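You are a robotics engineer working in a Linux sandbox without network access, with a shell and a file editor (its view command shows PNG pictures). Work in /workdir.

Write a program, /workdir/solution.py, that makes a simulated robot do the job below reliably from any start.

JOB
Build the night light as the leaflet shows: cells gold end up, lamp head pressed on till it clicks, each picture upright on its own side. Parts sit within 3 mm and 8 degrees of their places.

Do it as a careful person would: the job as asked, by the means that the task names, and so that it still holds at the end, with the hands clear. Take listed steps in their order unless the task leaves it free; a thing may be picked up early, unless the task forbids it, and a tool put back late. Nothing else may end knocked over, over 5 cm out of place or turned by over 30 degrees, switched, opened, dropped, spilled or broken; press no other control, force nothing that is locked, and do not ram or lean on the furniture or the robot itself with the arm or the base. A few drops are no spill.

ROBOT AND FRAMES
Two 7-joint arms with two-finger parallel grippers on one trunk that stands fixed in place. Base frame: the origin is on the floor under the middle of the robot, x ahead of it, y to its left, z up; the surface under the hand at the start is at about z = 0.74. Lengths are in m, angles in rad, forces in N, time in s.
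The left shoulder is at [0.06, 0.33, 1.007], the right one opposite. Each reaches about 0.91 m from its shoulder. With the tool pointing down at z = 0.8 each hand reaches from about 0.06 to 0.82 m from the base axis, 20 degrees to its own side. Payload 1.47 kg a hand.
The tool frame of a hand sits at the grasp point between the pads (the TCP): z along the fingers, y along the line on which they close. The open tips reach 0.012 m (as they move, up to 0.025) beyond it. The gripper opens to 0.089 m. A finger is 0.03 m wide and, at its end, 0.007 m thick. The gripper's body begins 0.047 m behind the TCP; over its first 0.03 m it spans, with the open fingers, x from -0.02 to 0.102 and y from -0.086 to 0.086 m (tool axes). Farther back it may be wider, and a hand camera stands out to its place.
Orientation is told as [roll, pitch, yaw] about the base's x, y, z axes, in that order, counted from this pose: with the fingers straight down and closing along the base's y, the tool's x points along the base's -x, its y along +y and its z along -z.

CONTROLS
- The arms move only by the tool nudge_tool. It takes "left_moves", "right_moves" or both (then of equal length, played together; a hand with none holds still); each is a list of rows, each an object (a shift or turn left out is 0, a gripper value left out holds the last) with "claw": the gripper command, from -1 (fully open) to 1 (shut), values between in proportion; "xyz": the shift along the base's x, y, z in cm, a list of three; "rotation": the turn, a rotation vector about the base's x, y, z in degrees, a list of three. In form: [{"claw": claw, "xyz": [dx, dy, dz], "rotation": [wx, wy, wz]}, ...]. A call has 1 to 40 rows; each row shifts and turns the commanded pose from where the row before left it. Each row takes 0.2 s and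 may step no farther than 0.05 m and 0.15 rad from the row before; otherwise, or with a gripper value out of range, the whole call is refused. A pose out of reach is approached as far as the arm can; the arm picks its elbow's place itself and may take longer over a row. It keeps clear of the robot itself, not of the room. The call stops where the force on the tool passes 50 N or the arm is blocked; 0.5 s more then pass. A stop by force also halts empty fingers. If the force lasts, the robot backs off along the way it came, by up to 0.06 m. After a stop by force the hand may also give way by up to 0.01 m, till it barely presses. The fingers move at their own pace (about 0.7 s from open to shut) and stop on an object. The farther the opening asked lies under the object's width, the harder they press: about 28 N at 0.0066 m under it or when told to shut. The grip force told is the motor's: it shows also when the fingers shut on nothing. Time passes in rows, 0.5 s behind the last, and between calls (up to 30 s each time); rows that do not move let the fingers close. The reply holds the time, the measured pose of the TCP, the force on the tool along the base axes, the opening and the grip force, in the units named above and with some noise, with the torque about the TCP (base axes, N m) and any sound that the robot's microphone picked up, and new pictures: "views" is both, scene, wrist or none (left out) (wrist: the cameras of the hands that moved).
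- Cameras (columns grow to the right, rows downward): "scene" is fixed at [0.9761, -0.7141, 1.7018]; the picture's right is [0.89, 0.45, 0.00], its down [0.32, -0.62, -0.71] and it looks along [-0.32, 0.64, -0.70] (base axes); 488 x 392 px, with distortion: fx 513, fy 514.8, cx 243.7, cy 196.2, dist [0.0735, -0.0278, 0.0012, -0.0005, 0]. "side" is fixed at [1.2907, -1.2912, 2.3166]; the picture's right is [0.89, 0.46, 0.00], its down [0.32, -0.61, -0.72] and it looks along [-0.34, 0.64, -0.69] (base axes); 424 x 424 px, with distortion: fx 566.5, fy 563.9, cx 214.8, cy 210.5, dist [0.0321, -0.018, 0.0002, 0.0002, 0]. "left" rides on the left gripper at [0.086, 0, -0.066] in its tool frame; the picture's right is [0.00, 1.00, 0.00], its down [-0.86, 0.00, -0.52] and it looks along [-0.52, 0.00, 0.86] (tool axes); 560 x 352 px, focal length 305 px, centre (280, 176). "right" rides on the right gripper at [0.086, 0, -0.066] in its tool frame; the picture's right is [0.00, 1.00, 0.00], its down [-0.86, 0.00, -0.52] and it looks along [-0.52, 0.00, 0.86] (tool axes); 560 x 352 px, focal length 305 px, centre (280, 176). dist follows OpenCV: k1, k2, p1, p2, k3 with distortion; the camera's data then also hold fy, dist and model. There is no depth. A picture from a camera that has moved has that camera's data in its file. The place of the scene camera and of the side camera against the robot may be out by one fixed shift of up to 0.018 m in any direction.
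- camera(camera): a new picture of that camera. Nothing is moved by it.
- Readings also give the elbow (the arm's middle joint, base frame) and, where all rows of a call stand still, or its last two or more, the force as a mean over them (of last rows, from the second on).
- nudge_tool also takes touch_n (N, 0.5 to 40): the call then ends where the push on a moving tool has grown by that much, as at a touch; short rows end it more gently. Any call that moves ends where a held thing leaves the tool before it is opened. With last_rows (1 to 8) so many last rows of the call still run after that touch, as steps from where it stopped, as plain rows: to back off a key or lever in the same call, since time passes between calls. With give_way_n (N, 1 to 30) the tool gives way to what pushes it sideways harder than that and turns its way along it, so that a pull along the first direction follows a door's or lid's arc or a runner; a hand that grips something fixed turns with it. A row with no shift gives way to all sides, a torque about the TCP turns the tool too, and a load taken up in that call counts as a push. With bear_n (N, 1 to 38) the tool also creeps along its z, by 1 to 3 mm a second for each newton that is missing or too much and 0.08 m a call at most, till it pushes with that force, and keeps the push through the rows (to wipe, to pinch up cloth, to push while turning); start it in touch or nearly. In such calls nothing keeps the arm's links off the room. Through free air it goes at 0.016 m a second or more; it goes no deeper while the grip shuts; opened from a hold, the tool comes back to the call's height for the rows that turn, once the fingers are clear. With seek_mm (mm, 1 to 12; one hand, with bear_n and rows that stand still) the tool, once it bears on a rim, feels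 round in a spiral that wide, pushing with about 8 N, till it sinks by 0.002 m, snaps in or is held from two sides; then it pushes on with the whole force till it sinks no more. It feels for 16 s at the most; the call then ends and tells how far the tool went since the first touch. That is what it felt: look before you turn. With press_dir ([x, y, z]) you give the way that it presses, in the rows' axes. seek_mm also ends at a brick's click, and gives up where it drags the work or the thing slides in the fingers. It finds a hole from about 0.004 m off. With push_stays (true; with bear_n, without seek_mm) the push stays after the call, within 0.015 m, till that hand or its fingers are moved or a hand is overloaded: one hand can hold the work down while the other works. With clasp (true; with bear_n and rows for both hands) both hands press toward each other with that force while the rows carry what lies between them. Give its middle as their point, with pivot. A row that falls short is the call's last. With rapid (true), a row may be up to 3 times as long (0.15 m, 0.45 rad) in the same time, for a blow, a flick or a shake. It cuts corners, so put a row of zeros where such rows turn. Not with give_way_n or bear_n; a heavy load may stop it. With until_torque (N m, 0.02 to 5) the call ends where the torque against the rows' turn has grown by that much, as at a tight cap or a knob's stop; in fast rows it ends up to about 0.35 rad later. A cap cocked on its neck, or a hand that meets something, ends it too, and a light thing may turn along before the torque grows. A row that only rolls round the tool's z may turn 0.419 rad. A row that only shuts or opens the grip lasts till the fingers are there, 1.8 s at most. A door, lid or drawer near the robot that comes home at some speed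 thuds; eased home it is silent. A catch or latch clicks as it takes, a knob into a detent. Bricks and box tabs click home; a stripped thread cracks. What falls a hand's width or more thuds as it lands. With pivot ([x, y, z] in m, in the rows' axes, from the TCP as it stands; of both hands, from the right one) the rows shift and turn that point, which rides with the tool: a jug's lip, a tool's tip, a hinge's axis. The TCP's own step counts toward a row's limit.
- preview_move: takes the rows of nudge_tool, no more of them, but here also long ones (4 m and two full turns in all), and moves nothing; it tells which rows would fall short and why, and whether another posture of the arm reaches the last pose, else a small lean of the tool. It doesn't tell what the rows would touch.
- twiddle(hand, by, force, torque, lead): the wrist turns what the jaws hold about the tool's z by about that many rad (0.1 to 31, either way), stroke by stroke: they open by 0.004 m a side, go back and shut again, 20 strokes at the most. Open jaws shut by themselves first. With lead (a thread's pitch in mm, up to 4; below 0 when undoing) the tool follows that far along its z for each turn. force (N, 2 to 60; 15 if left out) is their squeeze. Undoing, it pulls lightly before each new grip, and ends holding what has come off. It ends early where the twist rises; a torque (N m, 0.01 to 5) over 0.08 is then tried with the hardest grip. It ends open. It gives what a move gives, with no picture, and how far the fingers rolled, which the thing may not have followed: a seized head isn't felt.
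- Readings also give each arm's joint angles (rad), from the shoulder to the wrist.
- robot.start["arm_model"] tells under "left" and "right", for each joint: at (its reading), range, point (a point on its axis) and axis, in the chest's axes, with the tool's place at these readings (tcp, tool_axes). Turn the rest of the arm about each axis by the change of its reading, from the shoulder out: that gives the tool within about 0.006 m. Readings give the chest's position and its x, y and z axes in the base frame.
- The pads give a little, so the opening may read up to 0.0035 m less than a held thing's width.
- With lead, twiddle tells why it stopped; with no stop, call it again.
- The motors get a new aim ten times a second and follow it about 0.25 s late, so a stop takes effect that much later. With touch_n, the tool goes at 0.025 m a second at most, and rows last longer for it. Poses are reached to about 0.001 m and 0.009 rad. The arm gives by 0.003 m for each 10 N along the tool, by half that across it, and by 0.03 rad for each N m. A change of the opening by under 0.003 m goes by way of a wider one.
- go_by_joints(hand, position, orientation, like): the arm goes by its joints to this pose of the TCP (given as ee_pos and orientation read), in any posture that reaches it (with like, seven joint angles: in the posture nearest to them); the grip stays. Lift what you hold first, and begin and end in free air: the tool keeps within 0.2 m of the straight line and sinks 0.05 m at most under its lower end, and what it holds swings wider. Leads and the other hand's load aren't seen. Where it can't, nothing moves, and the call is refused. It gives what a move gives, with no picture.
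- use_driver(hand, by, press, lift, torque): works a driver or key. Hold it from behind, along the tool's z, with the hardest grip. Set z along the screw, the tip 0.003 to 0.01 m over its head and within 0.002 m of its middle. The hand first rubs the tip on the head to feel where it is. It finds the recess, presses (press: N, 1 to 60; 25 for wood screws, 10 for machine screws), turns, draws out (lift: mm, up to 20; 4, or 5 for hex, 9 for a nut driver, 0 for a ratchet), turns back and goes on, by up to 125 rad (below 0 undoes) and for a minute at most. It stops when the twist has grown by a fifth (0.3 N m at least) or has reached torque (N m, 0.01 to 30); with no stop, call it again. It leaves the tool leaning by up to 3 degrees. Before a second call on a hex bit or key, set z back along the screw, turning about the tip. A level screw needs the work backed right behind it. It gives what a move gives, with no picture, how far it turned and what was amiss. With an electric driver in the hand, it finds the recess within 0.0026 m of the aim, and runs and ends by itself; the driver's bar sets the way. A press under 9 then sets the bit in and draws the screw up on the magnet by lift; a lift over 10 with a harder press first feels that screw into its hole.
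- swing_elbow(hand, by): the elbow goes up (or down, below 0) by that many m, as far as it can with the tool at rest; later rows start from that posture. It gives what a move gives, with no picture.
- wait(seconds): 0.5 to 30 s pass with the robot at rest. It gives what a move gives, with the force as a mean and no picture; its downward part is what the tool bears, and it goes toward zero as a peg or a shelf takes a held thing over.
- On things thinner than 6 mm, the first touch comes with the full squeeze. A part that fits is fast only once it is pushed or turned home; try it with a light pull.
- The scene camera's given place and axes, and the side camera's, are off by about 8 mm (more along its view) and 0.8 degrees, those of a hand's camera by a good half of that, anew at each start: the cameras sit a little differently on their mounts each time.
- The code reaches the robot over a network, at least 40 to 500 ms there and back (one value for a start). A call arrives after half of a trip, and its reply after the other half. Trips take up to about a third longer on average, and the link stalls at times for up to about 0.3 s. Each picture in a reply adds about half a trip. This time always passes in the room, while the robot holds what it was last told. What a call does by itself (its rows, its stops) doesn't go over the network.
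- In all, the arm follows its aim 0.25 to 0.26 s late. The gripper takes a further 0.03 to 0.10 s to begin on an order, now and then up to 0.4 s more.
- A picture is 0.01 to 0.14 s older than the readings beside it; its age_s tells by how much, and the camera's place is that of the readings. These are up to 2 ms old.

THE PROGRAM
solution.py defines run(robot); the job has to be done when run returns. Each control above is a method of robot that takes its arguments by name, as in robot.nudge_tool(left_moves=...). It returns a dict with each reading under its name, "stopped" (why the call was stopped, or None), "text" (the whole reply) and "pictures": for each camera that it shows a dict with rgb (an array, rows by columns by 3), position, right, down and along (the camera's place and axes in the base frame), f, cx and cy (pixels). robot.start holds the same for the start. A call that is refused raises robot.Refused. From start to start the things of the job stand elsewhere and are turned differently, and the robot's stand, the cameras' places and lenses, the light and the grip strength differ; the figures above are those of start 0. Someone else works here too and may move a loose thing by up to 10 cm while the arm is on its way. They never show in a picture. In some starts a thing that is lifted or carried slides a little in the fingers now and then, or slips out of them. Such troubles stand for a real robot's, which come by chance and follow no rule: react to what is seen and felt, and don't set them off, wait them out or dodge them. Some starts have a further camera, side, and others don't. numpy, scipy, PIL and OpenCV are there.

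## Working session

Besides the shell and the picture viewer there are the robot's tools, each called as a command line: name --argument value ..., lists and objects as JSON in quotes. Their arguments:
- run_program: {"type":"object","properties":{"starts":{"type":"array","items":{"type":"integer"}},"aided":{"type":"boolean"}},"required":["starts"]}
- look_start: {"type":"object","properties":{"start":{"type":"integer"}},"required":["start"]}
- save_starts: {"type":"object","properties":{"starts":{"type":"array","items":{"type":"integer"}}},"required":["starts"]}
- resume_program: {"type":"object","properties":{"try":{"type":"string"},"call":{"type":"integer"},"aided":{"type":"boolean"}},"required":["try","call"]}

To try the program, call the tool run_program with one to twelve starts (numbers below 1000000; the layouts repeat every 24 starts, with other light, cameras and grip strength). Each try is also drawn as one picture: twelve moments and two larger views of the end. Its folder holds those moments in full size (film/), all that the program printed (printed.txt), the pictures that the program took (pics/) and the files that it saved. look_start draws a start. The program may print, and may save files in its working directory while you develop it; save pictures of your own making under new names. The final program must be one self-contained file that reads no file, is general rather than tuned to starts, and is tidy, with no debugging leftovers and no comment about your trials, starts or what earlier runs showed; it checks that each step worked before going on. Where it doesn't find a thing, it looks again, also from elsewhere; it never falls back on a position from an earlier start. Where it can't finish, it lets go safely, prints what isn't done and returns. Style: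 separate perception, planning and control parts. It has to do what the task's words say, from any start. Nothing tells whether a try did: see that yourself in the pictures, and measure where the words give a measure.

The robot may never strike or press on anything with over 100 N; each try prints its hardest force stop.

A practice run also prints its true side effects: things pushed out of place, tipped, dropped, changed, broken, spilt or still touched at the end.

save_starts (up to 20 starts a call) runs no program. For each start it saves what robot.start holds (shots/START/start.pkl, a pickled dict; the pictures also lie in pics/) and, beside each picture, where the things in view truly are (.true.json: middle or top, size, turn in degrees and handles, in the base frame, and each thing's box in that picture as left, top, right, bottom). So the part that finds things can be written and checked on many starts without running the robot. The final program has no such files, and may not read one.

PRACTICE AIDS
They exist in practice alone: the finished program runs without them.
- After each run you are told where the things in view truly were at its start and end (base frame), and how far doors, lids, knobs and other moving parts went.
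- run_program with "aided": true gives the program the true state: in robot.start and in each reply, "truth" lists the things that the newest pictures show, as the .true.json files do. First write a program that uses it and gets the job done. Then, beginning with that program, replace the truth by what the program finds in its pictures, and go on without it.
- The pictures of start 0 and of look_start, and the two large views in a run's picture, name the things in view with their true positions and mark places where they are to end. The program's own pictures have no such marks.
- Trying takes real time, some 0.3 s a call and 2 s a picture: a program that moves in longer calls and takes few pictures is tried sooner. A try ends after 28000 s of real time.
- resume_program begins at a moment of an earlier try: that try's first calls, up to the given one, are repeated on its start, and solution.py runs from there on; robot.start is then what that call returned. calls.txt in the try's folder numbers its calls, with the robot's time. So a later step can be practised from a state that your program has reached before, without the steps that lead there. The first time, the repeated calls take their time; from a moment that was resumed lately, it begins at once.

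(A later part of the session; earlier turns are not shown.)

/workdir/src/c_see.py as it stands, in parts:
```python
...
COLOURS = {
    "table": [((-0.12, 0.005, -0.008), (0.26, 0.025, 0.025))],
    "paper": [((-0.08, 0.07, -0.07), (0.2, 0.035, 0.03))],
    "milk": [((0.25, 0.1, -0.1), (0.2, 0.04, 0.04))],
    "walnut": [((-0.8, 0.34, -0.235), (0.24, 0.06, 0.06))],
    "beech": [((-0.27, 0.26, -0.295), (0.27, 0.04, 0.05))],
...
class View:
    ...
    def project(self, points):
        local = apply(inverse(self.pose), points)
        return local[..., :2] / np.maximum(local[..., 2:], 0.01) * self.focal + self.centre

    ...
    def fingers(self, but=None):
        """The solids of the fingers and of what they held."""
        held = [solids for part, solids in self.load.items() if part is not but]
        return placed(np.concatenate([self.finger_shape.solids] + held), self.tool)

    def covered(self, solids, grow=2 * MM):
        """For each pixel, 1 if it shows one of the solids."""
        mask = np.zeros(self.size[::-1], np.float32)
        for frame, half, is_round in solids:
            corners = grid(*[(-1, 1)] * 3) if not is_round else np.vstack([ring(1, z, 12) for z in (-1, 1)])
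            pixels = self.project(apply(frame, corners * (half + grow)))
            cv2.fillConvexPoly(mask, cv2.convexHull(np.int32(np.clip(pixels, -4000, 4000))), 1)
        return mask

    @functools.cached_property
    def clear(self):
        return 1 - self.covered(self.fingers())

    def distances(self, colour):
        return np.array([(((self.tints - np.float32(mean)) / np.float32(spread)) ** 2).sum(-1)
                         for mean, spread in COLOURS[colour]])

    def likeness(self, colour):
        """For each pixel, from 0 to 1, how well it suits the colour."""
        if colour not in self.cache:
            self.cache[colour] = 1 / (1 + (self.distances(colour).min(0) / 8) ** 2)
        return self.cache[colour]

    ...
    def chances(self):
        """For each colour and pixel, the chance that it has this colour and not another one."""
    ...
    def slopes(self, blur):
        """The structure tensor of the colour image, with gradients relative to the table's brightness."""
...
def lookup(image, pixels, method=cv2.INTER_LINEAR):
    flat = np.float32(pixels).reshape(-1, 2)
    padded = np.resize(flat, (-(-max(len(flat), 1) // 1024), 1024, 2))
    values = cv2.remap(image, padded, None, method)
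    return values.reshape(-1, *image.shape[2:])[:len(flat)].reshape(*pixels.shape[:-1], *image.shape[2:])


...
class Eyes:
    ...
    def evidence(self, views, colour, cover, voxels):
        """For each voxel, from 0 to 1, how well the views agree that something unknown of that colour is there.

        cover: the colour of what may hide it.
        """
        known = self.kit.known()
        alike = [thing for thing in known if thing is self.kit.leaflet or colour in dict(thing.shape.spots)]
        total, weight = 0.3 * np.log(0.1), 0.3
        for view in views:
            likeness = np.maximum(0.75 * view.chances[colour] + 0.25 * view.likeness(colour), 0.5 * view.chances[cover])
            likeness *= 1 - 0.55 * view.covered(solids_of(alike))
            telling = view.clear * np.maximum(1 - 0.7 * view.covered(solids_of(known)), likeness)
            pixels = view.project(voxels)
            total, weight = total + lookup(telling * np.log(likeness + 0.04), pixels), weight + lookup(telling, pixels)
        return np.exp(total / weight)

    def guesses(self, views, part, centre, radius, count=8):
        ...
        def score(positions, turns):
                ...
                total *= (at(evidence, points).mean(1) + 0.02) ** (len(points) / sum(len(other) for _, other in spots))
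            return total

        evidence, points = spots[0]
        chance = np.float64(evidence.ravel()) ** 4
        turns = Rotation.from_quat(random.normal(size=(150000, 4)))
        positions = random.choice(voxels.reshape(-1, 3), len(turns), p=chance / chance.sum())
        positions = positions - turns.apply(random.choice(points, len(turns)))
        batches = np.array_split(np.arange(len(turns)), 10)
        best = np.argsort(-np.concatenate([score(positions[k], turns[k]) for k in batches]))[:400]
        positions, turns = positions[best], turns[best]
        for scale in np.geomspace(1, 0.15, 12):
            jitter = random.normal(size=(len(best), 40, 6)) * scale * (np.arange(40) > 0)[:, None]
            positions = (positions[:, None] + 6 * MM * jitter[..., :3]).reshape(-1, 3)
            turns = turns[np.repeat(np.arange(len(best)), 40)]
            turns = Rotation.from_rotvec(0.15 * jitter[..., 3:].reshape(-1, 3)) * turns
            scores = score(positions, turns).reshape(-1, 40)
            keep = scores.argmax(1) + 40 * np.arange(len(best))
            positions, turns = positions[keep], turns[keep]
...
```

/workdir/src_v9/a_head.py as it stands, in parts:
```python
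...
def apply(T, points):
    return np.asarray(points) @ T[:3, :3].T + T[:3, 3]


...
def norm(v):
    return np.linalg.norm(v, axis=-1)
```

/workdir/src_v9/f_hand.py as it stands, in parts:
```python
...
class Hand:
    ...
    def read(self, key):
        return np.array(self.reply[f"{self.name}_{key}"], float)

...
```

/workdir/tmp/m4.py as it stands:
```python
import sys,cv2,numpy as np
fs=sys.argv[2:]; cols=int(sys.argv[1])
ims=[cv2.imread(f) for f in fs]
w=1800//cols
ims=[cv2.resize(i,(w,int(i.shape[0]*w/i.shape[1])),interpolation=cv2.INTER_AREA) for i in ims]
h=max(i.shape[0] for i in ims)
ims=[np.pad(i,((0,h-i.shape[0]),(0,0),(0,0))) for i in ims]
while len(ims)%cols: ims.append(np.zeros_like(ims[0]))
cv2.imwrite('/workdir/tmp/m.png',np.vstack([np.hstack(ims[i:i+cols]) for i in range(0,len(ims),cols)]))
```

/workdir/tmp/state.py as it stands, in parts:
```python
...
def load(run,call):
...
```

```bash
cd /workdir; cat src/a_head.py; sed -n 1,330p src/c_see.py
```

```text
"""Builds the night light kit as its leaflet shows.

The file has five parts: geometry, the kit's shapes, perception (finding the
parts in the hand cameras' pictures), planning (arm, grasp, path and order) and
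control (moves, grips and the steps of the job).
"""
import collections
import contextlib
import functools
import itertools

import cv2
import numpy as np
from scipy.ndimage import distance_transform_edt
from scipy.spatial import cKDTree
from scipy.spatial.transform import Rotation

MM = 0.001
HANDS = ("left", "right")
X, Y, Z = np.eye(3)


# ----------------------------------------------------------------------------
# Geometry: poses are 4 x 4 matrices
# ----------------------------------------------------------------------------

def pose(position=(0, 0, 0), rotation=None):
    T = np.eye(4)
    T[:3, 3] = position
    if rotation is not None:
        T[:3, :3] = rotation
    return T


def turn(vector):
    return cv2.Rodrigues(np.asarray(vector, float))[0]


def turn_vector(R):
    return Rotation.from_matrix(R).as_rotvec()


def upright(x, y, z, yaw=0.0):
    return pose((x, y, z), turn(Z * yaw))


def about(point, vector):
    """The turn about an axis through that point."""
    R = turn(vector)
    return pose(point - R @ point, R)


def inverse(T):
    return pose(-T[:3, :3].T @ T[:3, 3], T[:3, :3].T)


def rigid(T):
    """The pose without the rounding errors that it has gathered."""
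    return None if T is None else pose(T[:3, 3], Rotation.from_matrix(T[:3, :3]).as_matrix())


def apply(T, points):
    return np.asarray(points) @ T[:3, :3].T + T[:3, 3]


def shifted(T, shift):
    T = T.copy()
    T[..., :3, 3] += shift
    return T


def yaw_of(T):
    return np.arctan2(T[1, 0] - T[0, 1], T[0, 0] + T[1, 1])


def lean_of(T):
    return np.arccos(np.clip(T[2, 2], -1, 1))


def x_upwards(T):
    """The pose turned about its own z till its x points up as far as it can."""
    return T @ upright(0, 0, 0, np.arctan2(T[2, 1], T[2, 0]))


def levelled(T, point):
    """The pose turned about a point of its own till its most upright axis is vertical."""
    up = max(np.vstack([T[:3, :3].T, -T[:3, :3].T]), key=lambda axis: axis[2])
    return about(apply(T, point), unit(np.cross(up, Z)) * np.arccos(min(up[2], 1))) @ T


def wrap(angle, period=2 * np.pi):
    return (angle + period / 2) % period - period / 2


def unit(v):
    return v / np.maximum(np.linalg.norm(v, axis=-1, keepdims=True), 1e-12)


def norm(v):
    return np.linalg.norm(v, axis=-1)


# ----------------------------------------------------------------------------
# Perception
# ----------------------------------------------------------------------------

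CAMERA_MOUNT = pose((0.0863, 0, -0.066), np.array([[0, 1, 0], [-0.8557, 0, -0.5174], [-0.5174, 0, 0.8557]]).T)

# Mean and spread of log(G), log(R/G) and log(B/G), each against the table's.
COLOURS = {
    "table": [((-0.12, 0.005, -0.008), (0.26, 0.025, 0.025))],
    "paper": [((-0.08, 0.07, -0.07), (0.2, 0.035, 0.03))],
    "milk": [((0.25, 0.1, -0.1), (0.2, 0.04, 0.04))],
    "walnut": [((-0.8, 0.34, -0.235), (0.24, 0.06, 0.06))],
    "beech": [((-0.27, 0.26, -0.295), (0.27, 0.04, 0.05))],
    "black": [((-1.6, 0.08, -0.01), (0.65, 0.09, 0.07))],
    "red": [((-0.95, 0.82, -0.12), (0.3, 0.15, 0.08)), ((-0.35, 0.48, -0.02), (0.3, 0.14, 0.06))],
    "print": [((-1.35, 0.65, -0.17), (0.35, 0.25, 0.1))],
    "gold": [((-0.15, 0.28, -0.8), (0.42, 0.07, 0.22)), ((-0.6, 0.35, -1.25), (0.4, 0.07, 0.25))],
    "yellow": [((-0.05, 0.19, -0.6), (0.35, 0.04, 0.1))],
    "green": [((-0.25, -0.25, -0.21), (0.4, 0.06, 0.05))],
    "blue": [((-0.65, -0.17, 0.38), (0.35, 0.08, 0.08))],
    "pink": [((-0.17, 0.32, -0.01), (0.35, 0.06, 0.06))],
}
COLOURS["picture"] = [model for colour in PANEL_COLOURS.values() for model in COLOURS[colour]]

FOUND = 0.55        # the confidence that a search has to reach
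MADE_OUT = 0.66     # the same for a part that may lie in any way
IN_PLACE = 0.62     # the support that a thing has where it is thought to be


class Camera:
    """What is learnt about a hand camera: how it sits on its mount, and how its arm's readings are off."""

    def __init__(self):
        self.error = np.zeros(9)    # shift and turn on the mount, shift in the room
        self.calibrated = False

    @property
    def offset(self):
        return self.error[6:]


class View:
    """One picture of a hand camera."""

    def __init__(self, picture, camera, gap, load=()):
        axes = np.c_[picture["right"], picture["down"], picture["along"]]
        self.stated = pose(picture["position"], Rotation.from_matrix(axes).as_matrix())
        self.camera, self.finger_shape = camera, finger_shape(gap)
        self.load = {part: part.shape.at(part.local) for part in load}
        self.focal = picture["f"]
        self.centre = np.array([picture["cx"], picture["cy"]]) - 0.5
        self.image = cv2.GaussianBlur(picture["rgb"].astype(np.float32), (0, 0), 0.6)
        self.size = np.array(self.image.shape[1::-1])
        self.tints, self.level = self.against_table()
        self.cache = {}

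    def against_table(self):
        """Colours as logarithms relative to the table, which is the commonest pale grey."""
        log = np.log(cv2.GaussianBlur(self.image, (0, 0), 0.8) + 4)
        tints = np.dstack([log[..., 1], log[..., 0] - log[..., 1], log[..., 2] - log[..., 1]])
        few = tints[::3, ::3].reshape(-1, 3)
        pale = few[(np.abs(few[:, 1]) < 0.17) & (np.abs(few[:, 2]) < 0.17)]
        if len(pale) < 100:
            pale = few
        pale = pale[pale[:, 0] > np.percentile(pale[:, 0], 90) - 0.55]
        grey = np.median(pale, axis=0)
        for _ in range(4):
            cooler = pale[:, 1] - pale[:, 2] < grey[1] - grey[2] + 0.03
            grey = np.median(pale[cooler], axis=0)
        return tints - grey.astype(np.float32), float(np.exp(grey[0]))

    @property
    def pose(self):
        error = self.camera.error
        return shifted(self.stated @ pose(error[:3], turn(error[3:6])), error[6:])

    @property
    def tool(self):
        return shifted(self.stated @ inverse(CAMERA_MOUNT), self.camera.offset)

    def project(self, points):
        local = apply(inverse(self.pose), points)
        return local[..., :2] / np.maximum(local[..., 2:], 0.01) * self.focal + self.centre

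    def inside(self, pixels, margin=3):
        return np.all((pixels > margin) & (pixels < self.size - 1 - margin), axis=-1)

    def fingers(self, but=None):
        """The solids of the fingers and of what they held."""
        held = [solids for part, solids in self.load.items() if part is not but]
        return placed(np.concatenate([self.finger_shape.solids] + held), self.tool)

    def covered(self, solids, grow=2 * MM):
        """For each pixel, 1 if it shows one of the solids."""
        mask = np.zeros(self.size[::-1], np.float32)
        for frame, half, is_round in solids:
            corners = grid(*[(-1, 1)] * 3) if not is_round else np.vstack([ring(1, z, 12) for z in (-1, 1)])
            pixels = self.project(apply(frame, corners * (half + grow)))
            cv2.fillConvexPoly(mask, cv2.convexHull(np.int32(np.clip(pixels, -4000, 4000))), 1)
        return mask

    def clear(self):
        return 1 - self.covered(self.fingers())

    def distances(self, colour):
        return np.array([(((self.tints - np.float32(mean)) / np.float32(spread)) ** 2).sum(-1)
                         for mean, spread in COLOURS[colour]])

    def likeness(self, colour):
        """For each pixel, from 0 to 1, how well it suits the colour."""
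        if colour not in self.cache:
            self.cache[colour] = 1 / (1 + (self.distances(colour).min(0) / 8) ** 2)
        return self.cache[colour]

    def chances(self):
        """For each colour and pixel, the chance that it has this colour and not another one."""
        densities = {}
        for colour in set(COLOURS) - {"picture"}:
            volumes = np.float32([np.prod(spread) for _, spread in COLOURS[colour]])[:, None, None]
            densities[colour] = ((1 + self.distances(colour) / 8) ** -5.5 / np.sqrt(volumes)).max(0)
        total = sum(densities.values()) + 0.04
        return {colour: np.float16(density / total) for colour, density in densities.items()}

    def slopes(self, blur):
        """The structure tensor of the colour image, with gradients relative to the table's brightness."""
        if blur not in self.cache:
            image = cv2.GaussianBlur(self.image, (0, 0), blur) * (max(blur, 1.0) / self.level)
            gx, gy = (cv2.Sobel(image, cv2.CV_32F, *order, scale=1 / 8) for order in ((1, 0), (0, 1)))
            self.cache[blur] = np.dstack([(gx * gx).sum(-1), (gx * gy).sum(-1), (gy * gy).sum(-1)])
        return self.cache[blur]


def lookup(image, pixels, method=cv2.INTER_LINEAR):
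    flat = np.float32(pixels).reshape(-1, 2)
    padded = np.resize(flat, (-(-max(len(flat), 1) // 1024), 1024, 2))
    values = cv2.remap(image, padded, None, method)
    return values.reshape(-1, *image.shape[2:])[:len(flat)].reshape(*pixels.shape[:-1], *image.shape[2:])


def hidden(points, eye, solids, grow):
    """Which points a solid, grown by that much, hides from the eye."""
    if not len(points) or not len(solids):
        return np.zeros(len(points), bool)
    middle = points.mean(0)
    sight, away = middle - eye, solids["frame"][:, :3, 3] - eye
    aside = norm(away - np.outer(np.clip(away @ sight / (sight @ sight), 0, 1), sight))
    solids = solids[aside < norm(solids["half"]) + norm(points - middle).max() + 2 * abs(grow)]
    R, centre, size = solids["frame"][:, :3, :3], solids["frame"][:, None, :3, 3], solids["half"][:, None] + grow
    start, ray = (points - centre) @ R, (eye - points) @ R
    ray[np.abs(ray) < 1e-9] = 1e-9
    first, second = (-size - start) / ray, (size - start) / ray
    enter, leave = np.minimum(first, second).max(-1), np.maximum(first, second).min(-1)
    start, ray, is_round = start[..., :2], ray[..., :2], solids["round"][:, None]
    a, b = (ray ** 2).sum(-1), (start * ray).sum(-1)
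    root = np.sqrt(np.maximum(b * b - a * ((start ** 2).sum(-1) - size[..., 0] ** 2), 0))
    enter = np.where(is_round, np.maximum(enter, (-b - root) / a), enter)
    leave = np.where(is_round, np.minimum(leave, (-b + root) / a), leave)
    return ((leave > np.maximum(enter, 0)) & (enter < 1)).any(0)


def within(points, solids, depth=0.0):
    """Which points lie more than that deep inside a solid."""
    inside = np.zeros(points.shape[:-1], bool)
    for frame, half, is_round in solids:
        near = np.all(np.abs(points - np.float32(frame[:3, 3])) < np.abs(frame[:3, :3]) @ half, axis=-1)
        local, half = apply(inverse(frame), points[near]), half - depth
        inside[near] |= np.all(np.abs(local) < half, axis=-1) & (~is_round | (norm(local[:, :2]) < half[0]))
    return inside


def open_spots(thing):
    """By colour, the spots of a thing and of what rides on it that can be seen from above."""
    spots, family = {}, thing.family()
    for member, T in family:
        others = np.concatenate([NO_SOLIDS] + [other.shape.at(P) for other, P in family if other is not member])
        for colour, points in member.shape.spots:
            if member is thing or colour != "table":
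                points = apply(T, points)
                for point in points[~hidden(points, Z, others, 0)]:
                    spots.setdefault(colour, []).append(point)
    return spots


def outline_samples(view, corners):
    """Points and directions along the outline of a convex piece as the view sees it."""
    pixels = view.project(corners)
    order = cv2.convexHull(np.float32(pixels), returnPoints=False)[:, 0]
    order = np.r_[order, order[0]]
    way = np.r_[0, np.cumsum(norm(np.diff(pixels[order], axis=0)))]
    count = int(np.clip(way[-1] / 4, 10, 200))
    at = (np.arange(count) + 0.5) * way[-1] / count
    side = np.searchsorted(way, at) - 1
    a, b = corners[order[side]], corners[order[side + 1]]
    share = (at - way[side]) / (way[side + 1] - way[side])
    near, far = (np.maximum(apply(inverse(view.pose), p)[:, 2], 0.01) for p in (a, b))
    share = share * near / (share * near + (1 - share) * far)
    return a + share[:, None] * (b - a), unit(b - a)


class Eyes:
    """Finds and measures the kit's things in views."""

    def __init__(self, kit):
        self.kit = kit

    # What should be visible

    def in_sight(self, view, thing, points, own=True):
        """Which of the thing's points are in the picture and not hidden."""
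        eye = view.pose[:3, 3]
        seen = view.inside(view.project(points))
        others = solids_of(self.kit.known(but=thing))
        ahead = points + unit(eye - points) * 2 * MM
        for solids, grow, start in ((view.fingers(but=thing), 1.5 * MM, points), (others, 0.4 * MM, ahead),
                                    (thing.solids() if own else NO_SOLIDS, -0.4 * MM, points)):
            seen[seen] = ~hidden(start[seen], eye, solids, grow)
        return seen

    def edges(self, view, thing, family=True):
        """Visible edge points of a thing and the edges' normals in the picture."""
        points, tangents = [np.zeros((0, 3))], [np.zeros((0, 3))]
        for member in [m for m, _ in thing.family()] if family else [thing]:
            T, shape = member.pose, member.shape
            groups = [(apply(T, shape.points), shape.tangents @ T[:3, :3].T, True)]
            groups += [(*outline_samples(view, apply(T, hull)), False) for hull in shape.hulls]
            for p, t, own in groups:
                seen = self.in_sight(view, member, p, own)
                points.append(p[seen])
                tangents.append(t[seen])
        points, tangents = np.vstack(points), np.vstack(tangents)
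        along = unit(view.project(points + tangents * 1e-4) - view.project(points))
        return points, np.c_[along[:, 1], -along[:, 0]]

    # What the pictures show there

    @staticmethod
    def measure(view, points, normals, reach):
        """For each edge point, how many pixels along its normal the picture's edge lies, and how strong that is."""
        steps = np.arange(-np.ceil(reach) - 1, np.ceil(reach) + 1.01, 0.5)
        line = view.project(points)[:, None] + normals[:, None] * steps[:, None]
        along = np.c_[-normals[:, 1], normals[:, 0]][:, None]
        profile = sum(lookup(view.image, line + k * along, cv2.INTER_CUBIC) for k in (-1, 0, 1)) / 3
        slope = norm(profile[:, 2:] - profile[:, :-2]) / view.level
        before, here, after = slope[:, :-2], slope[:, 1:-1], slope[:, 2:]
        steps = steps[2:-2]
        merit = np.where((here >= before) & (here > after), np.sqrt(here) * np.exp(-0.5 * (steps / reach) ** 2), 0)
        pick = np.arange(len(points)), merit.argmax(1)
        fine = 0.25 * (before[pick] - after[pick]) / np.minimum(before[pick] - 2 * here[pick] + after[pick], -1e-6)
        return steps[pick[1]] + np.clip(fine, -0.3, 0.3), np.where(merit[pick] > 0, here[pick], 0)

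    def support(self, views, thing, slack=None):
        """The share of the visible edge that the pictures confirm, and the number of points."""
        good = count = 0
        for view in views:
            points, normals = self.edges(view, thing)
            shift, strength = self.measure(view, points, normals, 2)
            close = np.abs(shift) < (slack or (1.1 if view.camera.calibrated else 2.5))
            good += np.sum(close * np.clip(strength / 0.05 - 0.4, 0, 1))
            count += len(points)
        return good / max(count, 1), count

    def colour_match(self, views, thing, colour=None):
        """For each spot of the thing that is in sight, how well it has its colour (or the one given)."""
        values = []
        for view, (own_colour, points) in itertools.product(views, thing.shape.spots):
            if own_colour != "table":
                points = apply(thing.pose, points)
                points = points[self.in_sight(view, thing, points, own=False)]
                values += list(lookup(view.likeness(colour or own_colour), view.project(points)))
        return values

    def plainness(self, views, thing):
        """How much of the thing's main colour the views show where its motif should be."""
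        motif, values = apply(thing.pose, thing.shape.motif), []
        for view in views:
            pixels = view.project(motif[self.in_sight(view, thing, motif)])
            values += list(lookup(view.likeness(thing.shape.spots[0][0]), pixels))
        return np.mean(values or 0)

    def openness(self, views, thing):
        """How much of the table shows through the thing's middle, which tells the top frame from the base."""
        middle, values = apply(thing.pose, border(12, 12, 5, 3) * MM), []
        for view in views:
            pixels = view.project(middle[self.in_sight(view, thing, middle, own=False)])
            values += list(lookup(view.likeness("table"), pixels))
        return np.mean(values or 0)

    # Fitting

    def scan(self, views, thing, frame, spans, blur, caution=0.001):
        """Moves the thing to the best of a grid of shifts and turns, given in that frame.

        caution: how many edge points each millimetre or degree of change has to gain.
        """
        trials = np.array(list(itertools.product(*spans)), float)
        turns = Rotation.from_rotvec(trials[:, 3:]).as_matrix().astype(np.float32)
        score = np.zeros(len(trials))
        for view in views:
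            points, normals = self.edges(view, thing)
            thin = slice(None, None, len(points) // 250 + 1)
            local, (nx, ny) = np.float32(apply(inverse(frame), points[thin])), np.float32(normals[thin].T)
            moved = local @ turns.transpose(0, 2, 1) + np.float32(trials[:, None, :3])
            xx, xy, yy = np.moveaxis(lookup(view.slopes(blur), view.project(apply(frame, moved))), -1, 0)
            across = np.maximum(xx * nx * nx + 2 * xy * nx * ny + yy * ny * ny, 0)
            slope = np.sqrt(across) * across / (xx + yy + 1e-9)
            score += (slope / (slope + 0.04)).sum(1) * (len(points) / max(len(local), 1))
        best = trials[np.argmax(score - caution * (norm(trials[:, :3]) / MM + np.degrees(norm(trials[:, 3:]))))]
        thing.pose = frame @ pose(best[:3], turn(best[3:])) @ inverse(frame) @ thing.pose

    def fit(self, views, priors, cameras=None, reaches=(3, 2, 1.5, 1.5), sightings=None):
        """Least-squares fit of things' poses (and cameras' errors) to the edges in the views.

        priors: for each thing its likeliest pose, a frame, and six spreads of shift and turn in that frame.
        cameras: for each camera to be calibrated its nine spreads.
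        sightings: for pairs of a view and a thing, a pose in the camera's frame to fit to instead of the picture.
        """
        cameras = cameras or {}
        spread = np.maximum(np.concatenate([p[2] for p in priors.values()] + list(cameras.values())), 1e-7)
        first = dict(zip(cameras, range(6 * len(priors), len(spread), 9)))
        for reach in reaches:
            state = []
            for thing, (likeliest, frame, _) in priors.items():
                D = inverse(frame) @ thing.pose @ inverse(likeliest) @ frame
                state += [D[:3, 3], turn_vector(D[:3, :3])]
            state = np.concatenate(state + [camera.error for camera in cameras])
            rows, shifts, trust = [np.zeros((0, len(spread)))], [[]], [[]]
            for view, (k, (thing, (_, frame, _))) in itertools.product(views, enumerate(priors.items())):
```

```bash
cd /workdir; timeout 280 python3 tmp/t51.py tmp/before.pkl 026_start{191,192,193,194,195,196,197,198,199,200,201,202} 2>&1 | tail -2
python3 - <<'EOF'
p='src/c_see.py'; s=open(p).read()
def sub(a,b):
    global s
    assert s.count(a)==1,a
    s=s.replace(a,b)
sub('''    """One picture of a hand camera."""
''','''    """One picture of a hand camera. What is derived from it is kept in half precision, to save memory."""
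''')
sub("return tints - grey.astype(np.float32), float(np.exp(grey[0]))","return np.float16(tints - grey), float(np.exp(grey[0]))")
sub("return 1 - self.covered(self.fingers())","return np.float16(1 - self.covered(self.fingers()))")
sub("self.cache[colour] = 1 / (1 + (self.distances(colour).min(0) / 8) ** 2)","self.cache[colour] = np.float16(1 / (1 + (self.distances(colour).min(0) / 8) ** 2))")
old=s[s.index("    @functools.cached_property\n    def chances"):s.index("    def slopes")]
sub(old,'''    def density(self, colour):
        volumes = np.float32([np.prod(spread) for _, spread in COLOURS[colour]])[:, None, None]
        return ((1 + self.distances(colour) / 8) ** -5.5 / np.sqrt(volumes)).max(0)

    @functools.cached_property
    def total_density(self):
        return np.float16(sum(self.density(colour) for colour in COLOURS if colour != "picture") + 0.04)

    def chance(self, colour):
        """For each pixel, the chance that it has this colour and not another one."""
        return self.density(colour) / self.total_density

''')
sub("self.cache[blur] = np.dstack([(gx * gx).sum(-1), (gx * gy).sum(-1), (gy * gy).sum(-1)])","self.cache[blur] = np.float16(np.dstack([(gx * gx).sum(-1), (gx * gy).sum(-1), (gy * gy).sum(-1)]))")
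sub("values = cv2.remap(image, padded, None, method)","values = cv2.remap(np.asarray(image, np.float32), padded, None, method)")
sub("0.75 * view.chances[colour] + 0.25 * view.likeness(colour), 0.5 * view.chances[cover])","0.75 * view.chance(colour) + 0.25 * view.likeness(colour), 0.5 * view.chance(cover))")
old=s[s.index("            moved = local @ turns.transpose"):s.index("        best = trials[np.argmax(score")]
sub(old,'''            for batch in batches(len(trials), 600):
                moved = local @ turns[batch].transpose(0, 2, 1) + np.float32(trials[batch, None, :3])
                xx, xy, yy = np.moveaxis(lookup(view.slopes(blur), view.project(apply(frame, moved))), -1, 0)
                across = np.maximum(xx * nx * nx + 2 * xy * nx * ny + yy * ny * ny, 0)
                slope = np.sqrt(across) * across / (xx + yy + 1e-9)
                score[batch] += (slope / (slope + 0.04)).sum(1) * (len(points) / max(len(local), 1))
''')
sub('''        batches = np.array_split(np.arange(len(turns)), 10)
        best = np.argsort(-np.concatenate([score(positions[k], turns[k]) for k in batches]))[:400]
''','''        best = np.argsort(-np.hstack([score(positions[k], turns[k]) for k in batches(len(turns), 15000)]))[:400]
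''')
sub('''def hidden(points''','''def batches(count, size):
    return [slice(first, first + size) for first in range(0, count, size)]


def hidden(points''')
open(p,'w').write(s)
EOF
timeout 280 python3 tmp/t51.py tmp/after.pkl 026_start{191,192,193,194,195,196,197,198,199,200,201,202} 2>&1 | tail -4
python3 - <<'EOF'
import pickle,numpy as np
a,b=(pickle.load(open(f'/workdir/tmp/{n}.pkl','rb')) for n in ('before','after'))
for r in a:
    d=[(np.linalg.norm((A-B)[:3,3])*1000,np.degrees(np.abs(A-B)[:3,:3].max()),n,n==m) for (n,A),(m,B) in zip(a[r],b[r])]
    print(r,'max mm %.3f %s'%(max(d)[0],max(d)[2]),'max deg %.3f %s'%max((x[1],x[2]) for x in d),all(x[3] for x in d))
EOF
```

```text
                    ~~~~^^^^^^^^^^
TypeError: expected str, bytes or os.PathLike object, not list
  File "/workdir/tmp/t51.py", line 12, in <module>
    pickle.dump(res,open(OUT,'wb'))
                    ~~~~^^^^^^^^^^
TypeError: expected str, bytes or os.PathLike object, not listTraceback (most recent call last):
  File "<stdin>", line 2, in <module>
  File "<stdin>", line 2, in <genexpr>
FileNotFoundError: [Errno 2] No such file or directory: '/workdir/tmp/before.pkl'
```

```bash
cd /workdir; head -12 tmp/dry.py; sed -i 's/OUT/RESULT_FILE/g' tmp/t51.py; mv src src_new; cp -r src_v9 src; timeout 270 python3 tmp/t51.py tmp/before.pkl 026_start{191,192,193,194,195,196,197,198,199,200,201,202} 2>&1 | tail -2; rm -r src; mv src_new src
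timeout 280 python3 tmp/t51.py tmp/after.pkl 026_start{191,192,193,194,195,196,197,198,199,200,201,202} 2>&1 | tail -4
cat > tmp/cmp.py <<'EOF'
import pickle,numpy as np
a,b=(pickle.load(open(f'/workdir/tmp/{n}.pkl','rb')) for n in ('before','after'))
for r in a:
    d=[(np.linalg.norm((A-B)[:3,3])*1000,np.degrees(np.abs(A-B)[:3,:3].max()),n,n==m) for (n,A),(m,B) in zip(a[r],b[r])]
    print(r,'max mm %.3f %s'%(max(d)[0],max(d)[2]),'max deg %.3f %s'%max((x[1],x[2]) for x in d),all(x[3] for x in d))
EOF
python3 tmp/cmp.py; grep -c "half precision" src/c_see.py
```

```text
"""kinematic dry run of the whole job with ideal arms and no vision"""
import sys,pickle,glob,time,copy
sys.path.insert(0,'/workdir/tmp')
exec(open('/workdir/tmp/dev.py').read())
for f in sorted(glob.glob('/workdir/src/[g-z]_*.py')): exec(compile(open(f).read(),f,'exec'))
OUT=[]
def log(*a):
    if a[0]=='cost': OUT.append('%.1f'%a[1])
    if a[0]=='==': OUT[-1]=f"{a[1][:2]}{a[2][0].upper()}{a[3][1]:.0f}{'e' if a[4]>.08 else ''}:"+OUT[-1]
    if a[0]=='SETBACK': OUT.append('<<%s>>'%a[1])
def show(*a): pass
def truth_log(*a): pass
026_start201 21 s anon 339176 kB peak 389700 kB
026_start202 19 s anon 336420 kB peak 389700 kB
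026_start199 22 s anon 231300 kB peak 282516 kB
026_start200 20 s anon 228072 kB peak 282516 kB
026_start201 21 s anon 230552 kB peak 282516 kB
026_start202 23 s anon 230696 kB peak 282516 kB
026_start191 max mm 0.000 top frame max deg 0.000 top frame True
026_start192 max mm 0.000 top frame max deg 0.000 top frame True
026_start193 max mm 0.000 top frame max deg 0.000 top frame True
026_start194 max mm 0.000 top frame max deg 0.000 top frame True
026_start195 max mm 0.000 top frame max deg 0.000 top frame True
026_start196 max mm 0.000 top frame max deg 0.000 top frame True
026_start197 max mm 0.000 top frame max deg 0.000 top frame True
026_start198 max mm 0.000 top frame max deg 0.000 top frame True
026_start199 max mm 0.000 top frame max deg 0.000 top frame True
026_start200 max mm 0.000 top frame max deg 0.000 top frame True
026_start201 max mm 0.000 top frame max deg 0.000 top frame True
026_start202 max mm 0.000 top frame max deg 0.000 top frame True
1
```

```bash
cd /workdir; python3 - <<'EOF'
p='src/c_see.py'; s=open(p).read()
def sub(a,b):
    global s
    assert s.count(a)==1,a
    s=s.replace(a,b)
sub("        self.cache = {}\n","        self.likenesses, self.tensors = {}, {}\n")
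sub('''        if colour not in self.cache:
            self.cache[colour] = np.float16(1 / (1 + (self.distances(colour).min(0) / 8) ** 2))
        return self.cache[colour]
''','''        if colour not in self.likenesses:
            self.likenesses = dict(list(self.likenesses.items())[-3:])      # only the latest few are kept
            self.likenesses[colour] = np.float16(1 / (1 + (self.distances(colour).min(0) / 8) ** 2))
        return self.likenesses[colour]
''')
s=s.replace("self.cache[blur]","self.tensors[blur]").replace("blur not in self.cache","blur not in self.tensors")
assert 'self.cache' not in s
open(p,'w').write(s)
EOF
timeout 280 python3 tmp/t51.py tmp/after.pkl 026_start{191,192,193,194,195,196,197,198,199,200,201,202} 2>&1 | tail -3; python3 tmp/cmp.py | cut -c1-70 | sort -k4 | tail -2; timeout 250 python3 tmp/t50.py 2>&1 | grep -v "^[0-9.]* \[" | tail -14
```

```text
026_start196 24 s anon 174532 kB peak 246908 kB
026_start197 28 s anon 178588 kB peak 247172 kB
026_start198 34 s anon 178048 kB peak 247172 kB
026_start201 max mm 0.000 top frame max deg 0.000 top frame True
026_start202 max mm 0.000 top frame max deg 0.000 top frame True
kit anon 42116 kB file 45044 kB peak 87160 kB
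survey anon 175044 kB file 50136 kB peak 244508 kB
46.01102876663208 {'candidates': 26, 'scan': 17, 'fit': 7, 'support': 1, 'confidence': 5, 'calibrate': 1} 113.25384
base [558.32  64.87 740.  ] -62.07
post holder [482.43 218.24 740.  ] -42.64
panel holder [719.25  -2.35 740.  ] -46.1
top frame [331.36  97.82 740.  ] -27.13
roof [ 646.83 -165.92  740.  ] 26.8
lamp [410.45 -62.84 740.  ] -0.29
leaflet [676.08 238.25 740.  ] -54.2
star panel anon 189788 kB file 51060 kB peak 308724 kB
18.66267490386963 {'candidates': 26, 'scan': 17, 'fit': 7, 'support': 1, 'confidence': 5, 'calibrate': 1, 'guesses': 69} [array([ 0.705, -0.016,  0.746])]
roof anon 189788 kB file 51060 kB peak 313384 kB
20.0254967212677 {'candidates': 26, 'scan': 17, 'fit': 7, 'support': 1, 'confidence': 5, 'calibrate': 1, 'guesses': 74} [array([ 0.646, -0.164,  0.74 ])]
```

```bash
cd /workdir; grep -n "DROP\|SETBACK\|^==\|examined\|settled\|fallen\|route" runs/028_start207/log.txt | tail -20 | cut -c1-200; echo; for s in 212 214 221; do echo "=== $s"; grep -n "DROP\|SETBACK\|^==\|examined [a-z]\|settled\|route\|^fallen" runs/028_start$s/log.txt | cut -c1-170 | tail -32; done; grep -c route runs/028*/log.txt; grep "== drag" runs/028*/log.txt | cut -c1-170
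```

```text
437:SETBACK no grasp reaches both the lamp and its place
440:SETBACK no grasp reaches both the lamp and its place
443:SETBACK no grasp reaches both the lamp and its place
446:SETBACK no grasp reaches both the lamp and its place
449:SETBACK no grasp reaches both the lamp and its place
452:SETBACK no grasp reaches both the lamp and its place
455:SETBACK no grasp reaches both the lamp and its place
458:SETBACK no grasp reaches both the lamp and its place
461:SETBACK no grasp reaches both the lamp and its place
464:SETBACK no grasp reaches both the lamp and its place
467:SETBACK no grasp reaches both the lamp and its place
470:SETBACK no grasp reaches both the lamp and its place
473:SETBACK no grasp reaches both the lamp and its place
476:SETBACK no grasp reaches both the lamp and its place
479:SETBACK no grasp reaches both the lamp and its place
482:SETBACK no grasp reaches both the lamp and its place
485:SETBACK no grasp reaches both the lamp and its place
488:SETBACK no grasp reaches both the lamp and its place
491:SETBACK no grasp reaches both the lamp and its place
494:SETBACK no grasp reaches both the lamp and its place

=== 212
59:== cell left [  0. -12.   0.] 0.014 base [0.0086 0.     0.02  ] [0. 0. 1.]
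78:DROP cell swing 1 6
80:SETBACK dropped
107:fallen [0.6081 0.0614 0.7473] [ 0.9964  0.0801 -0.0292] 0.9397 0.9458
116:examined cell 0.9463 [0.6079 0.0613 0.7473] [ 0.997   0.0752 -0.0154]
117:settled None [0.6079 0.0613 0.747 ] [0.9972 0.0752 0.    ]
133:== cell left [  0. -12.   0.] 0.014 base [-0.0086  0.      0.02  ] [0. 0. 1.]
174:== drag cell left [-0.   30.   34.13] [0.619  0.0583 0.7834] [0.0192 0.0396 0.    ]
191:examined cell 0.9551 [0.621  0.0726 0.7471] [ 0.9977  0.0679 -0.0082]
192:settled None [0.621  0.0726 0.747 ] [0.9977 0.0679 0.    ]
198:== cell left [ 0. 90.  0.] 0.014 None [ 0.525  -0.0914  0.747 ] [0. 1. 0.]
232:examined cell 0.9419 [ 0.5253 -0.0661  0.7468] [-0.0068  1.     -0.0039]
233:settled None [ 0.5253 -0.0661  0.747 ] [-0.0068  1.     -0.    ]
240:== cell left [  0. -45.   0.] 0.014 post holder [-0.03  -0.055  0.006] [0. 0. 1.]
=== 214
59:== cell left [  0. -12.   0.] 0.014 base [-0.0086  0.      0.02  ] [0. 0. 1.]
80:DROP cell swing 7 14
82:SETBACK dropped
106:fallen [0.5815 0.1054 0.7471] [ 0.9973 -0.0727 -0.0126] 0.9169 0.9183
114:examined cell 0.9053 [0.5815 0.1054 0.7474] [ 0.9972 -0.0752 -0.0042]
115:settled None [0.5815 0.1054 0.747 ] [ 0.9972 -0.0752  0.    ]
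128:== cell left [  0. -12.   0.] 0.014 base [0.0086 0.     0.02  ] [0. 0. 1.]
170:== drag cell left [-0.   20.   25.87] [0.5884 0.0992 0.7828] [-0.0192  0.0396  0.    ]
187:examined cell 0.9296 [0.5707 0.1126 0.747 ] [ 0.997  -0.0773  0.001 ]
188:settled None [0.5707 0.1126 0.747 ] [ 0.997  -0.0773  0.    ]
194:== cell left [ 0. 65.  0.] 0.014 None [ 0.5202 -0.1428  0.74  ] [0. 0. 1.]
=== 221
257:fallen [0.5724 0.2577 0.7734] [-0.7268 -0.4265 -0.5384] 0.1888 0.1888
258:fallen [0.5458 0.229  0.7328] [0.6429 0.457  0.6147] 0 0
259:fallen [0.5736 0.2583 0.7812] [-0.4022 -0.6347 -0.6598] 0.1825 0.1825
260:fallen [0.5495 0.2417 0.7538] [0.6382 0.5511 0.5376] 0 0
261:fallen [0.591  0.2488 0.7661] [-0.8873 -0.2555 -0.3838] 0 0
262:fallen [0.5965 0.2516 0.7712] [-0.8801  0.4716 -0.0545] 0.1486 0.1486
263:fallen [0.5738 0.2413 0.8033] [-0.6124 -0.4274 -0.665 ] 0.2725 0.2725
264:fallen [0.5722 0.2434 0.7876] [ 0.0138  0.8632 -0.5047] 0.2545 0.2545
289:fallen [ 0.0998 -0.2539  0.7475] [-0.0008 -0.7705  0.6375] 0 0
290:fallen [ 0.1061 -0.2935  0.776 ] [-0.1623  0.4624 -0.8717] 0 0
291:fallen [ 0.098  -0.2897  0.7756] [ 0.1538  0.6786 -0.7182] 0 0
292:fallen [ 0.1144 -0.2992  0.7777] [ 0.2292  0.4997 -0.8353] 0.353 0.353
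293:fallen [ 0.0817 -0.2817  0.7463] [ 0.1244 -0.4081  0.9044] 0 0
294:fallen [ 0.136  -0.2836  0.7685] [-0.9864 -0.0037  0.1646] 0.2418 0.2418
295:fallen [ 0.1172 -0.2647  0.7486] [-0.2188 -0.4594  0.8608] 0 0
296:fallen [ 0.0932 -0.2807  0.7729] [ 0.8991 -0.4324  0.0677] 0 0
320:fallen [ 0.7336 -0.0284  0.8739] [-0.5807 -0.4758 -0.6606] 0.132 0.132
321:fallen [ 0.7172 -0.0424  0.8215] [0.4752 0.5753 0.6658] 0.1562 0.1562
322:fallen [ 0.7221 -0.0564  0.8339] [ 0.7008 -0.6985 -0.1449] 0.1789 0.1789
323:fallen [ 0.7283 -0.0212  0.8332] [ 0.266  -0.0877  0.96  ] 0.2292 0.2292
324:fallen [ 0.7228 -0.0448  0.8613] [ 0.5128  0.5901 -0.6235] 0.2315 0.2315
325:fallen [ 0.7222 -0.0102  0.8435] [-0.217  -0.9005  0.3767] 0.1336 0.1336
326:fallen [ 0.7495 -0.0448  0.845 ] [-0.8784  0.4526  0.1534] 0.1963 0.1963
327:fallen [ 0.715  -0.0203  0.8298] [ 0.3163 -0.6851  0.6561] 0.1232 0.1232
351:fallen [0.571  0.2573 0.777 ] [-0.6014 -0.5981 -0.5297] 0.143 0.143
352:fallen [0.5411 0.2717 0.8807] [-0.6424  0.5458  0.5379] 0.3453 0.3453
353:fallen [0.5388 0.2753 0.8739] [-0.5704  0.5712  0.5902] 0.3192 0.3192
354:fallen [0.5426 0.2872 0.879 ] [-0.6684 -0.7407  0.0677] 0.3462 0.3462
355:fallen [0.541  0.2866 0.8621] [-0.6315  0.4032  0.6623] 0.2937 0.2937
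356:fallen [0.5736 0.2457 0.7858] [-0.687  -0.3838 -0.617 ] 0.1472 0.1472
357:fallen [0.5283 0.2866 0.8653] [0.8423 0.1207 0.5253] 0.2924 0.2924
358:fallen [0.5397 0.2543 0.897 ] [ 0.2798 -0.7643 -0.581 ] 0.3111 0.3111
runs/028_start203/log.txt:0
runs/028_start207/log.txt:0
runs/028_start210/log.txt:0
runs/028_start212/log.txt:0
runs/028_start214/log.txt:0
runs/028_start215/log.txt:0
runs/028_start216/log.txt:0
runs/028_start217/log.txt:0
runs/028_start218/log.txt:0
runs/028_start219/log.txt:0
runs/028_start220/log.txt:0
runs/028_start221/log.txt:0
runs/028_start212/log.txt:== drag cell left [-0.   30.   34.13] [0.619  0.0583 0.7834] [0.0192 0.0396 0.    ]
runs/028_start214/log.txt:== drag cell left [-0.   20.   25.87] [0.5884 0.0992 0.7828] [-0.0192  0.0396  0.    ]
runs/028_start218/log.txt:== drag cell left [   0.    30.  -117.2] [0.4627 0.0996 0.7834] [0.0873 0.0043 0.    ]
```

```bash
cd /workdir; grep -n "DROP\|dropped\|^==\|^examined\|settled\|^fallen\|^made\|^cost" runs/028_start207/log.txt | head -40 | cut -c1-200; grep -n -B12 -A3 "^DROP" runs/028_start207/log.txt | cut -c1-200;  grep -n -B8 -A3 "^DROP" runs/028_start221/log.txt | cut -c1-200; ls runs/028_start207/*.jpg | tail -12
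```

```text
58:cost 0.2685
59:== cell left [  0. -12.   0.] 0.014 base [-0.0086  0.      0.02  ] [0. 0. 1.]
109:cost 0.4763
110:== cell left [ 0. -0.  0.] 0.014 base [0.0086 0.     0.02  ] [0. 0. 1.]
150:cost 0.08677
151:== lamp right [ 0. -0.  0.] 0.046 base [0.   0.   0.03] [0. 0. 1.]
168:DROP lamp swing 0 6
170:SETBACK dropped
196:fallen [0.6147 0.1252 0.8717] [-0.9804 -0.0378 -0.1932] 0.3456 0.3456
197:fallen [0.4614 0.1186 0.7711] [ 0.5892 -0.3692 -0.7187] 0 0
198:fallen [0.6066 0.1315 0.8682] [-0.0811 -0.2484 -0.9653] 0.3676 0.3676
199:fallen [0.4863 0.1044 0.7557] [-0.5243  0.394   0.7549] 0 0
200:fallen [0.5736 0.1169 0.8629] [ 0.8795  0.0141 -0.4757] 0.2577 0.2577
201:fallen [0.4575 0.1046 0.7784] [ 0.4987 -0.3691 -0.7843] 0.2159 0.2159
202:fallen [ 0.7575 -0.3339  0.7955] [-0.3803  0.3557 -0.8537] 0.156 0.156
203:fallen [0.5824 0.1447 0.8601] [ 0.2233 -0.9445  0.241 ] 0.3865 0.3865
235:fallen [ 0.3403 -0.282   0.7772] [-0.8155 -0.1059  0.569 ] 0.1657 0.1657
236:fallen [0.65   0.2273 0.8287] [-0.9172  0.0355 -0.3969] 0 0
237:fallen [ 0.3491 -0.2747  0.7711] [-0.6584  0.0445  0.7513] 0 0
238:fallen [ 0.3324 -0.2955  0.7637] [-0.3716 -0.2944  0.8805] 0 0
239:fallen [ 0.2974 -0.2865  0.7688] [0.3567 0.7246 0.5897] 0 0
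240:fallen [ 0.3161 -0.2627  0.7744] [ 0.3803 -0.7475  0.5447] 0.2026 0.2026
241:fallen [ 0.3286 -0.2672  0.7624] [-0.4454 -0.2664  0.8548] 0 0
242:fallen [ 0.2921 -0.2678  0.7601] [ 0.4138 -0.1071  0.904 ] 0 0
266:fallen [ 0.2688 -0.4745  0.7989] [0.8526 0.0888 0.515 ] 0.3763 0.3763
267:fallen [ 0.269  -0.479   0.7904] [ 0.4436 -0.6207  0.6465] 0.148 0.148
268:fallen [ 0.2717 -0.4861  0.796 ] [0.3831 0.666  0.64  ] 0 0
269:fallen [ 0.2614 -0.494   0.7931] [0.6777 0.1023 0.7282] 0 0
270:fallen [ 0.2773 -0.4241  0.7799] [-0.3269 -0.4514  0.8303] 0.1887 0.1887
271:fallen [ 0.3103 -0.4687  0.7664] [-0.6826 -0.0071  0.7308] 0 0
272:fallen [ 0.2781 -0.4612  0.7963] [0.3244 0.2551 0.9109] 0.1359 0.1359
273:fallen [ 0.2974 -0.4719  0.7601] [ 0.1037 -0.0132  0.9945] 0 0
297:fallen [ 0.7969 -0.2295  0.743 ] [-0.631   0.7721 -0.0756] 0 0
298:fallen [ 0.7906 -0.2352  0.7656] [-0.3307  0.8388 -0.4325] 0 0
299:fallen [ 0.7923 -0.249   0.7606] [ 0.073   0.7348 -0.6743] 0 0
300:fallen [ 0.7718 -0.2098  0.7503] [ 0.6594 -0.6658  0.3492] 0 0
301:fallen [ 0.8262 -0.1679  0.8254] [ 0.8362 -0.3796 -0.3959] 0.208 0.208
302:fallen [ 0.7763 -0.2084  0.7504] [ 0.5907 -0.7849 -0.1871] 0 0
303:fallen [ 0.7843 -0.2184  0.7226] [-0.01   -0.1098  0.9939] 0 0
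304:fallen [ 0.8237 -0.1884  0.7974] [0.4906 0.3447 0.8003] 0.1584 0.1584
156-follow lamp [-0.0289 -0.0874  0.    ] -2.926e-12 0.9032 91
157-   shown 12 pick
158-      #79 r 8r [ -0.    0.  -39.7]  {'touch_n': 4} -> [ 534.8 -158.   789.9] F [-0.1  0.1  1.1] g 0.0619  t 163 
159-      #80 r 1r [0 0 0] (1)  -> [ 534.7 -158.2  789.9] F [0.1 0.1 0.2] g 0.046  t 164.9 
160-gripped 0.046 [-0.6   0.48 49.69] [ 0.    0.   49.63]
161-      #81 r 5r [ 0. -0. 20.]   -> [ 534.  -158.6  809.4] F [ 0.4 -0.1 -0.7] g 0.046  t 166.5 
162-      #82 r 1r [0. 0. 0.]  {'views': 'wrist'} -> [ 534.1 -158.6  809.1] F [-0.5 -0.2 -0.6] g 0.046  t 167.3 
163-in hand [0.2067 0.0206 0.3177] [ 0.033  -0.0133  0.0032] (0.8533 86)
164-   shown 13 held
165-      #83 r 2r [ 0.  0. 60.]   -> [ 534.1 -159.3  869. ] F [-0.7 -0.5 -0.8] g 0.046  t 168.6 
166-      #84 r 4r [75.9 64.8  3.3] (-0.3034)  -> [610.7 -94.1 873.1] F [-0.9 -0.3  0.3] g 0.0579  t 170 
167-      #85 r 4r [0. 0. 0.]   -> [610.4 -94.1 873.1] F [0.  0.2 0.1] g 0.0579  t 171.4 
168:DROP lamp swing 0 6
169-      #86 r 1r [0 0 0] (1)  -> [610.4 -94.2 873.2] F [ 0.3  0.3 -0.2] g 0  t 172.6 heard: thud, thud
170-SETBACK dropped
171-STEP call 86
183-gripped 0.0456 [ 0.44 -0.04 50.05] [ 0.    0.   49.63]
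184-      #98 l 5r [-0. -0. 20.]   -> [409.  -61.3 809. ] F [-0.6 -0.3  0.3] g 0.0456  t 212.2 
185-      #99 l 1r [0. 0. 0.]  {'views': 'wrist'} -> [409.1 -61.4 808.8] F [ 0.1  0.  -0.7] g 0.0456  t 213.5 
186-in hand [-0.1528 -0.314   0.049 ] [0.0296 0.0064 0.0031] (0.9769 61)
187-   shown 14 held
188-      #100 l 3r [ 0.  0. 80.]   -> [409.3 -60.1 888.5] F [ 0.3 -0.2 -1.1] g 0.0456  t 215.8 
189-      #101 l 4r [81.8 57.7  0.6] (-0.2944)  -> [490.4  -4.3 887.6] F [-0.1 -1.   0.7] g 0.0575  t 217.7 heard: thud, thud, thud
190-      #102 l 4r [0. 0. 0.]   -> [490.6  -3.8 887.5] F [ 0.1 -0.3  0. ] g 0.0575  t 219.6 heard: thud
191:DROP lamp swing 0 8
192-      #103 l 1r [0 0 0] (1)  -> [490.6  -3.8 887.5] F [-0.2 -0.1 -0.2] g 0  t 221.2 
193-SETBACK dropped
194-STEP call 103
runs/028_start207/o029_lost.jpg
runs/028_start207/o030_lost.jpg
runs/028_start207/o031_lost.jpg
runs/028_start207/o032_lost.jpg
runs/028_start207/o033_lost.jpg
runs/028_start207/o034_lost.jpg
runs/028_start207/o035_lost.jpg
runs/028_start207/o036_lost.jpg
runs/028_start207/o037_lost.jpg
runs/028_start207/o038_examined.jpg
runs/028_start207/o039_examined.jpg
runs/028_start207/o040_examined.jpg
```

```bash
cd /workdir; sed -n '305,436p' runs/028_start207/log.txt | grep -v "^guess\|      #\|shown" | cut -c1-200 | tail -32; python3 tmp/m4.py 3 runs/028_start207/o038_examined.jpg runs/028_start207/o039_examined.jpg runs/028_start207/o040_examined.jpg
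```

```text
STEP call 143
cost 99
SETBACK no grasp reaches both the lamp and its place
STEP call 143
cost 99
SETBACK no grasp reaches both the lamp and its place
STEP call 143
cost 99
SETBACK no grasp reaches both the lamp and its place
STEP call 143
cost 99
SETBACK no grasp reaches both the lamp and its place
STEP call 143
cost 99
SETBACK no grasp reaches both the lamp and its place
STEP call 143
cost 99
SETBACK no grasp reaches both the lamp and its place
STEP call 143
cost 99
SETBACK no grasp reaches both the lamp and its place
STEP call 143
cost 99
SETBACK no grasp reaches both the lamp and its place
STEP call 143
cost 99
SETBACK no grasp reaches both the lamp and its place
STEP call 143
cost 99
SETBACK no grasp reaches both the lamp and its place
STEP call 143
cost 99
```

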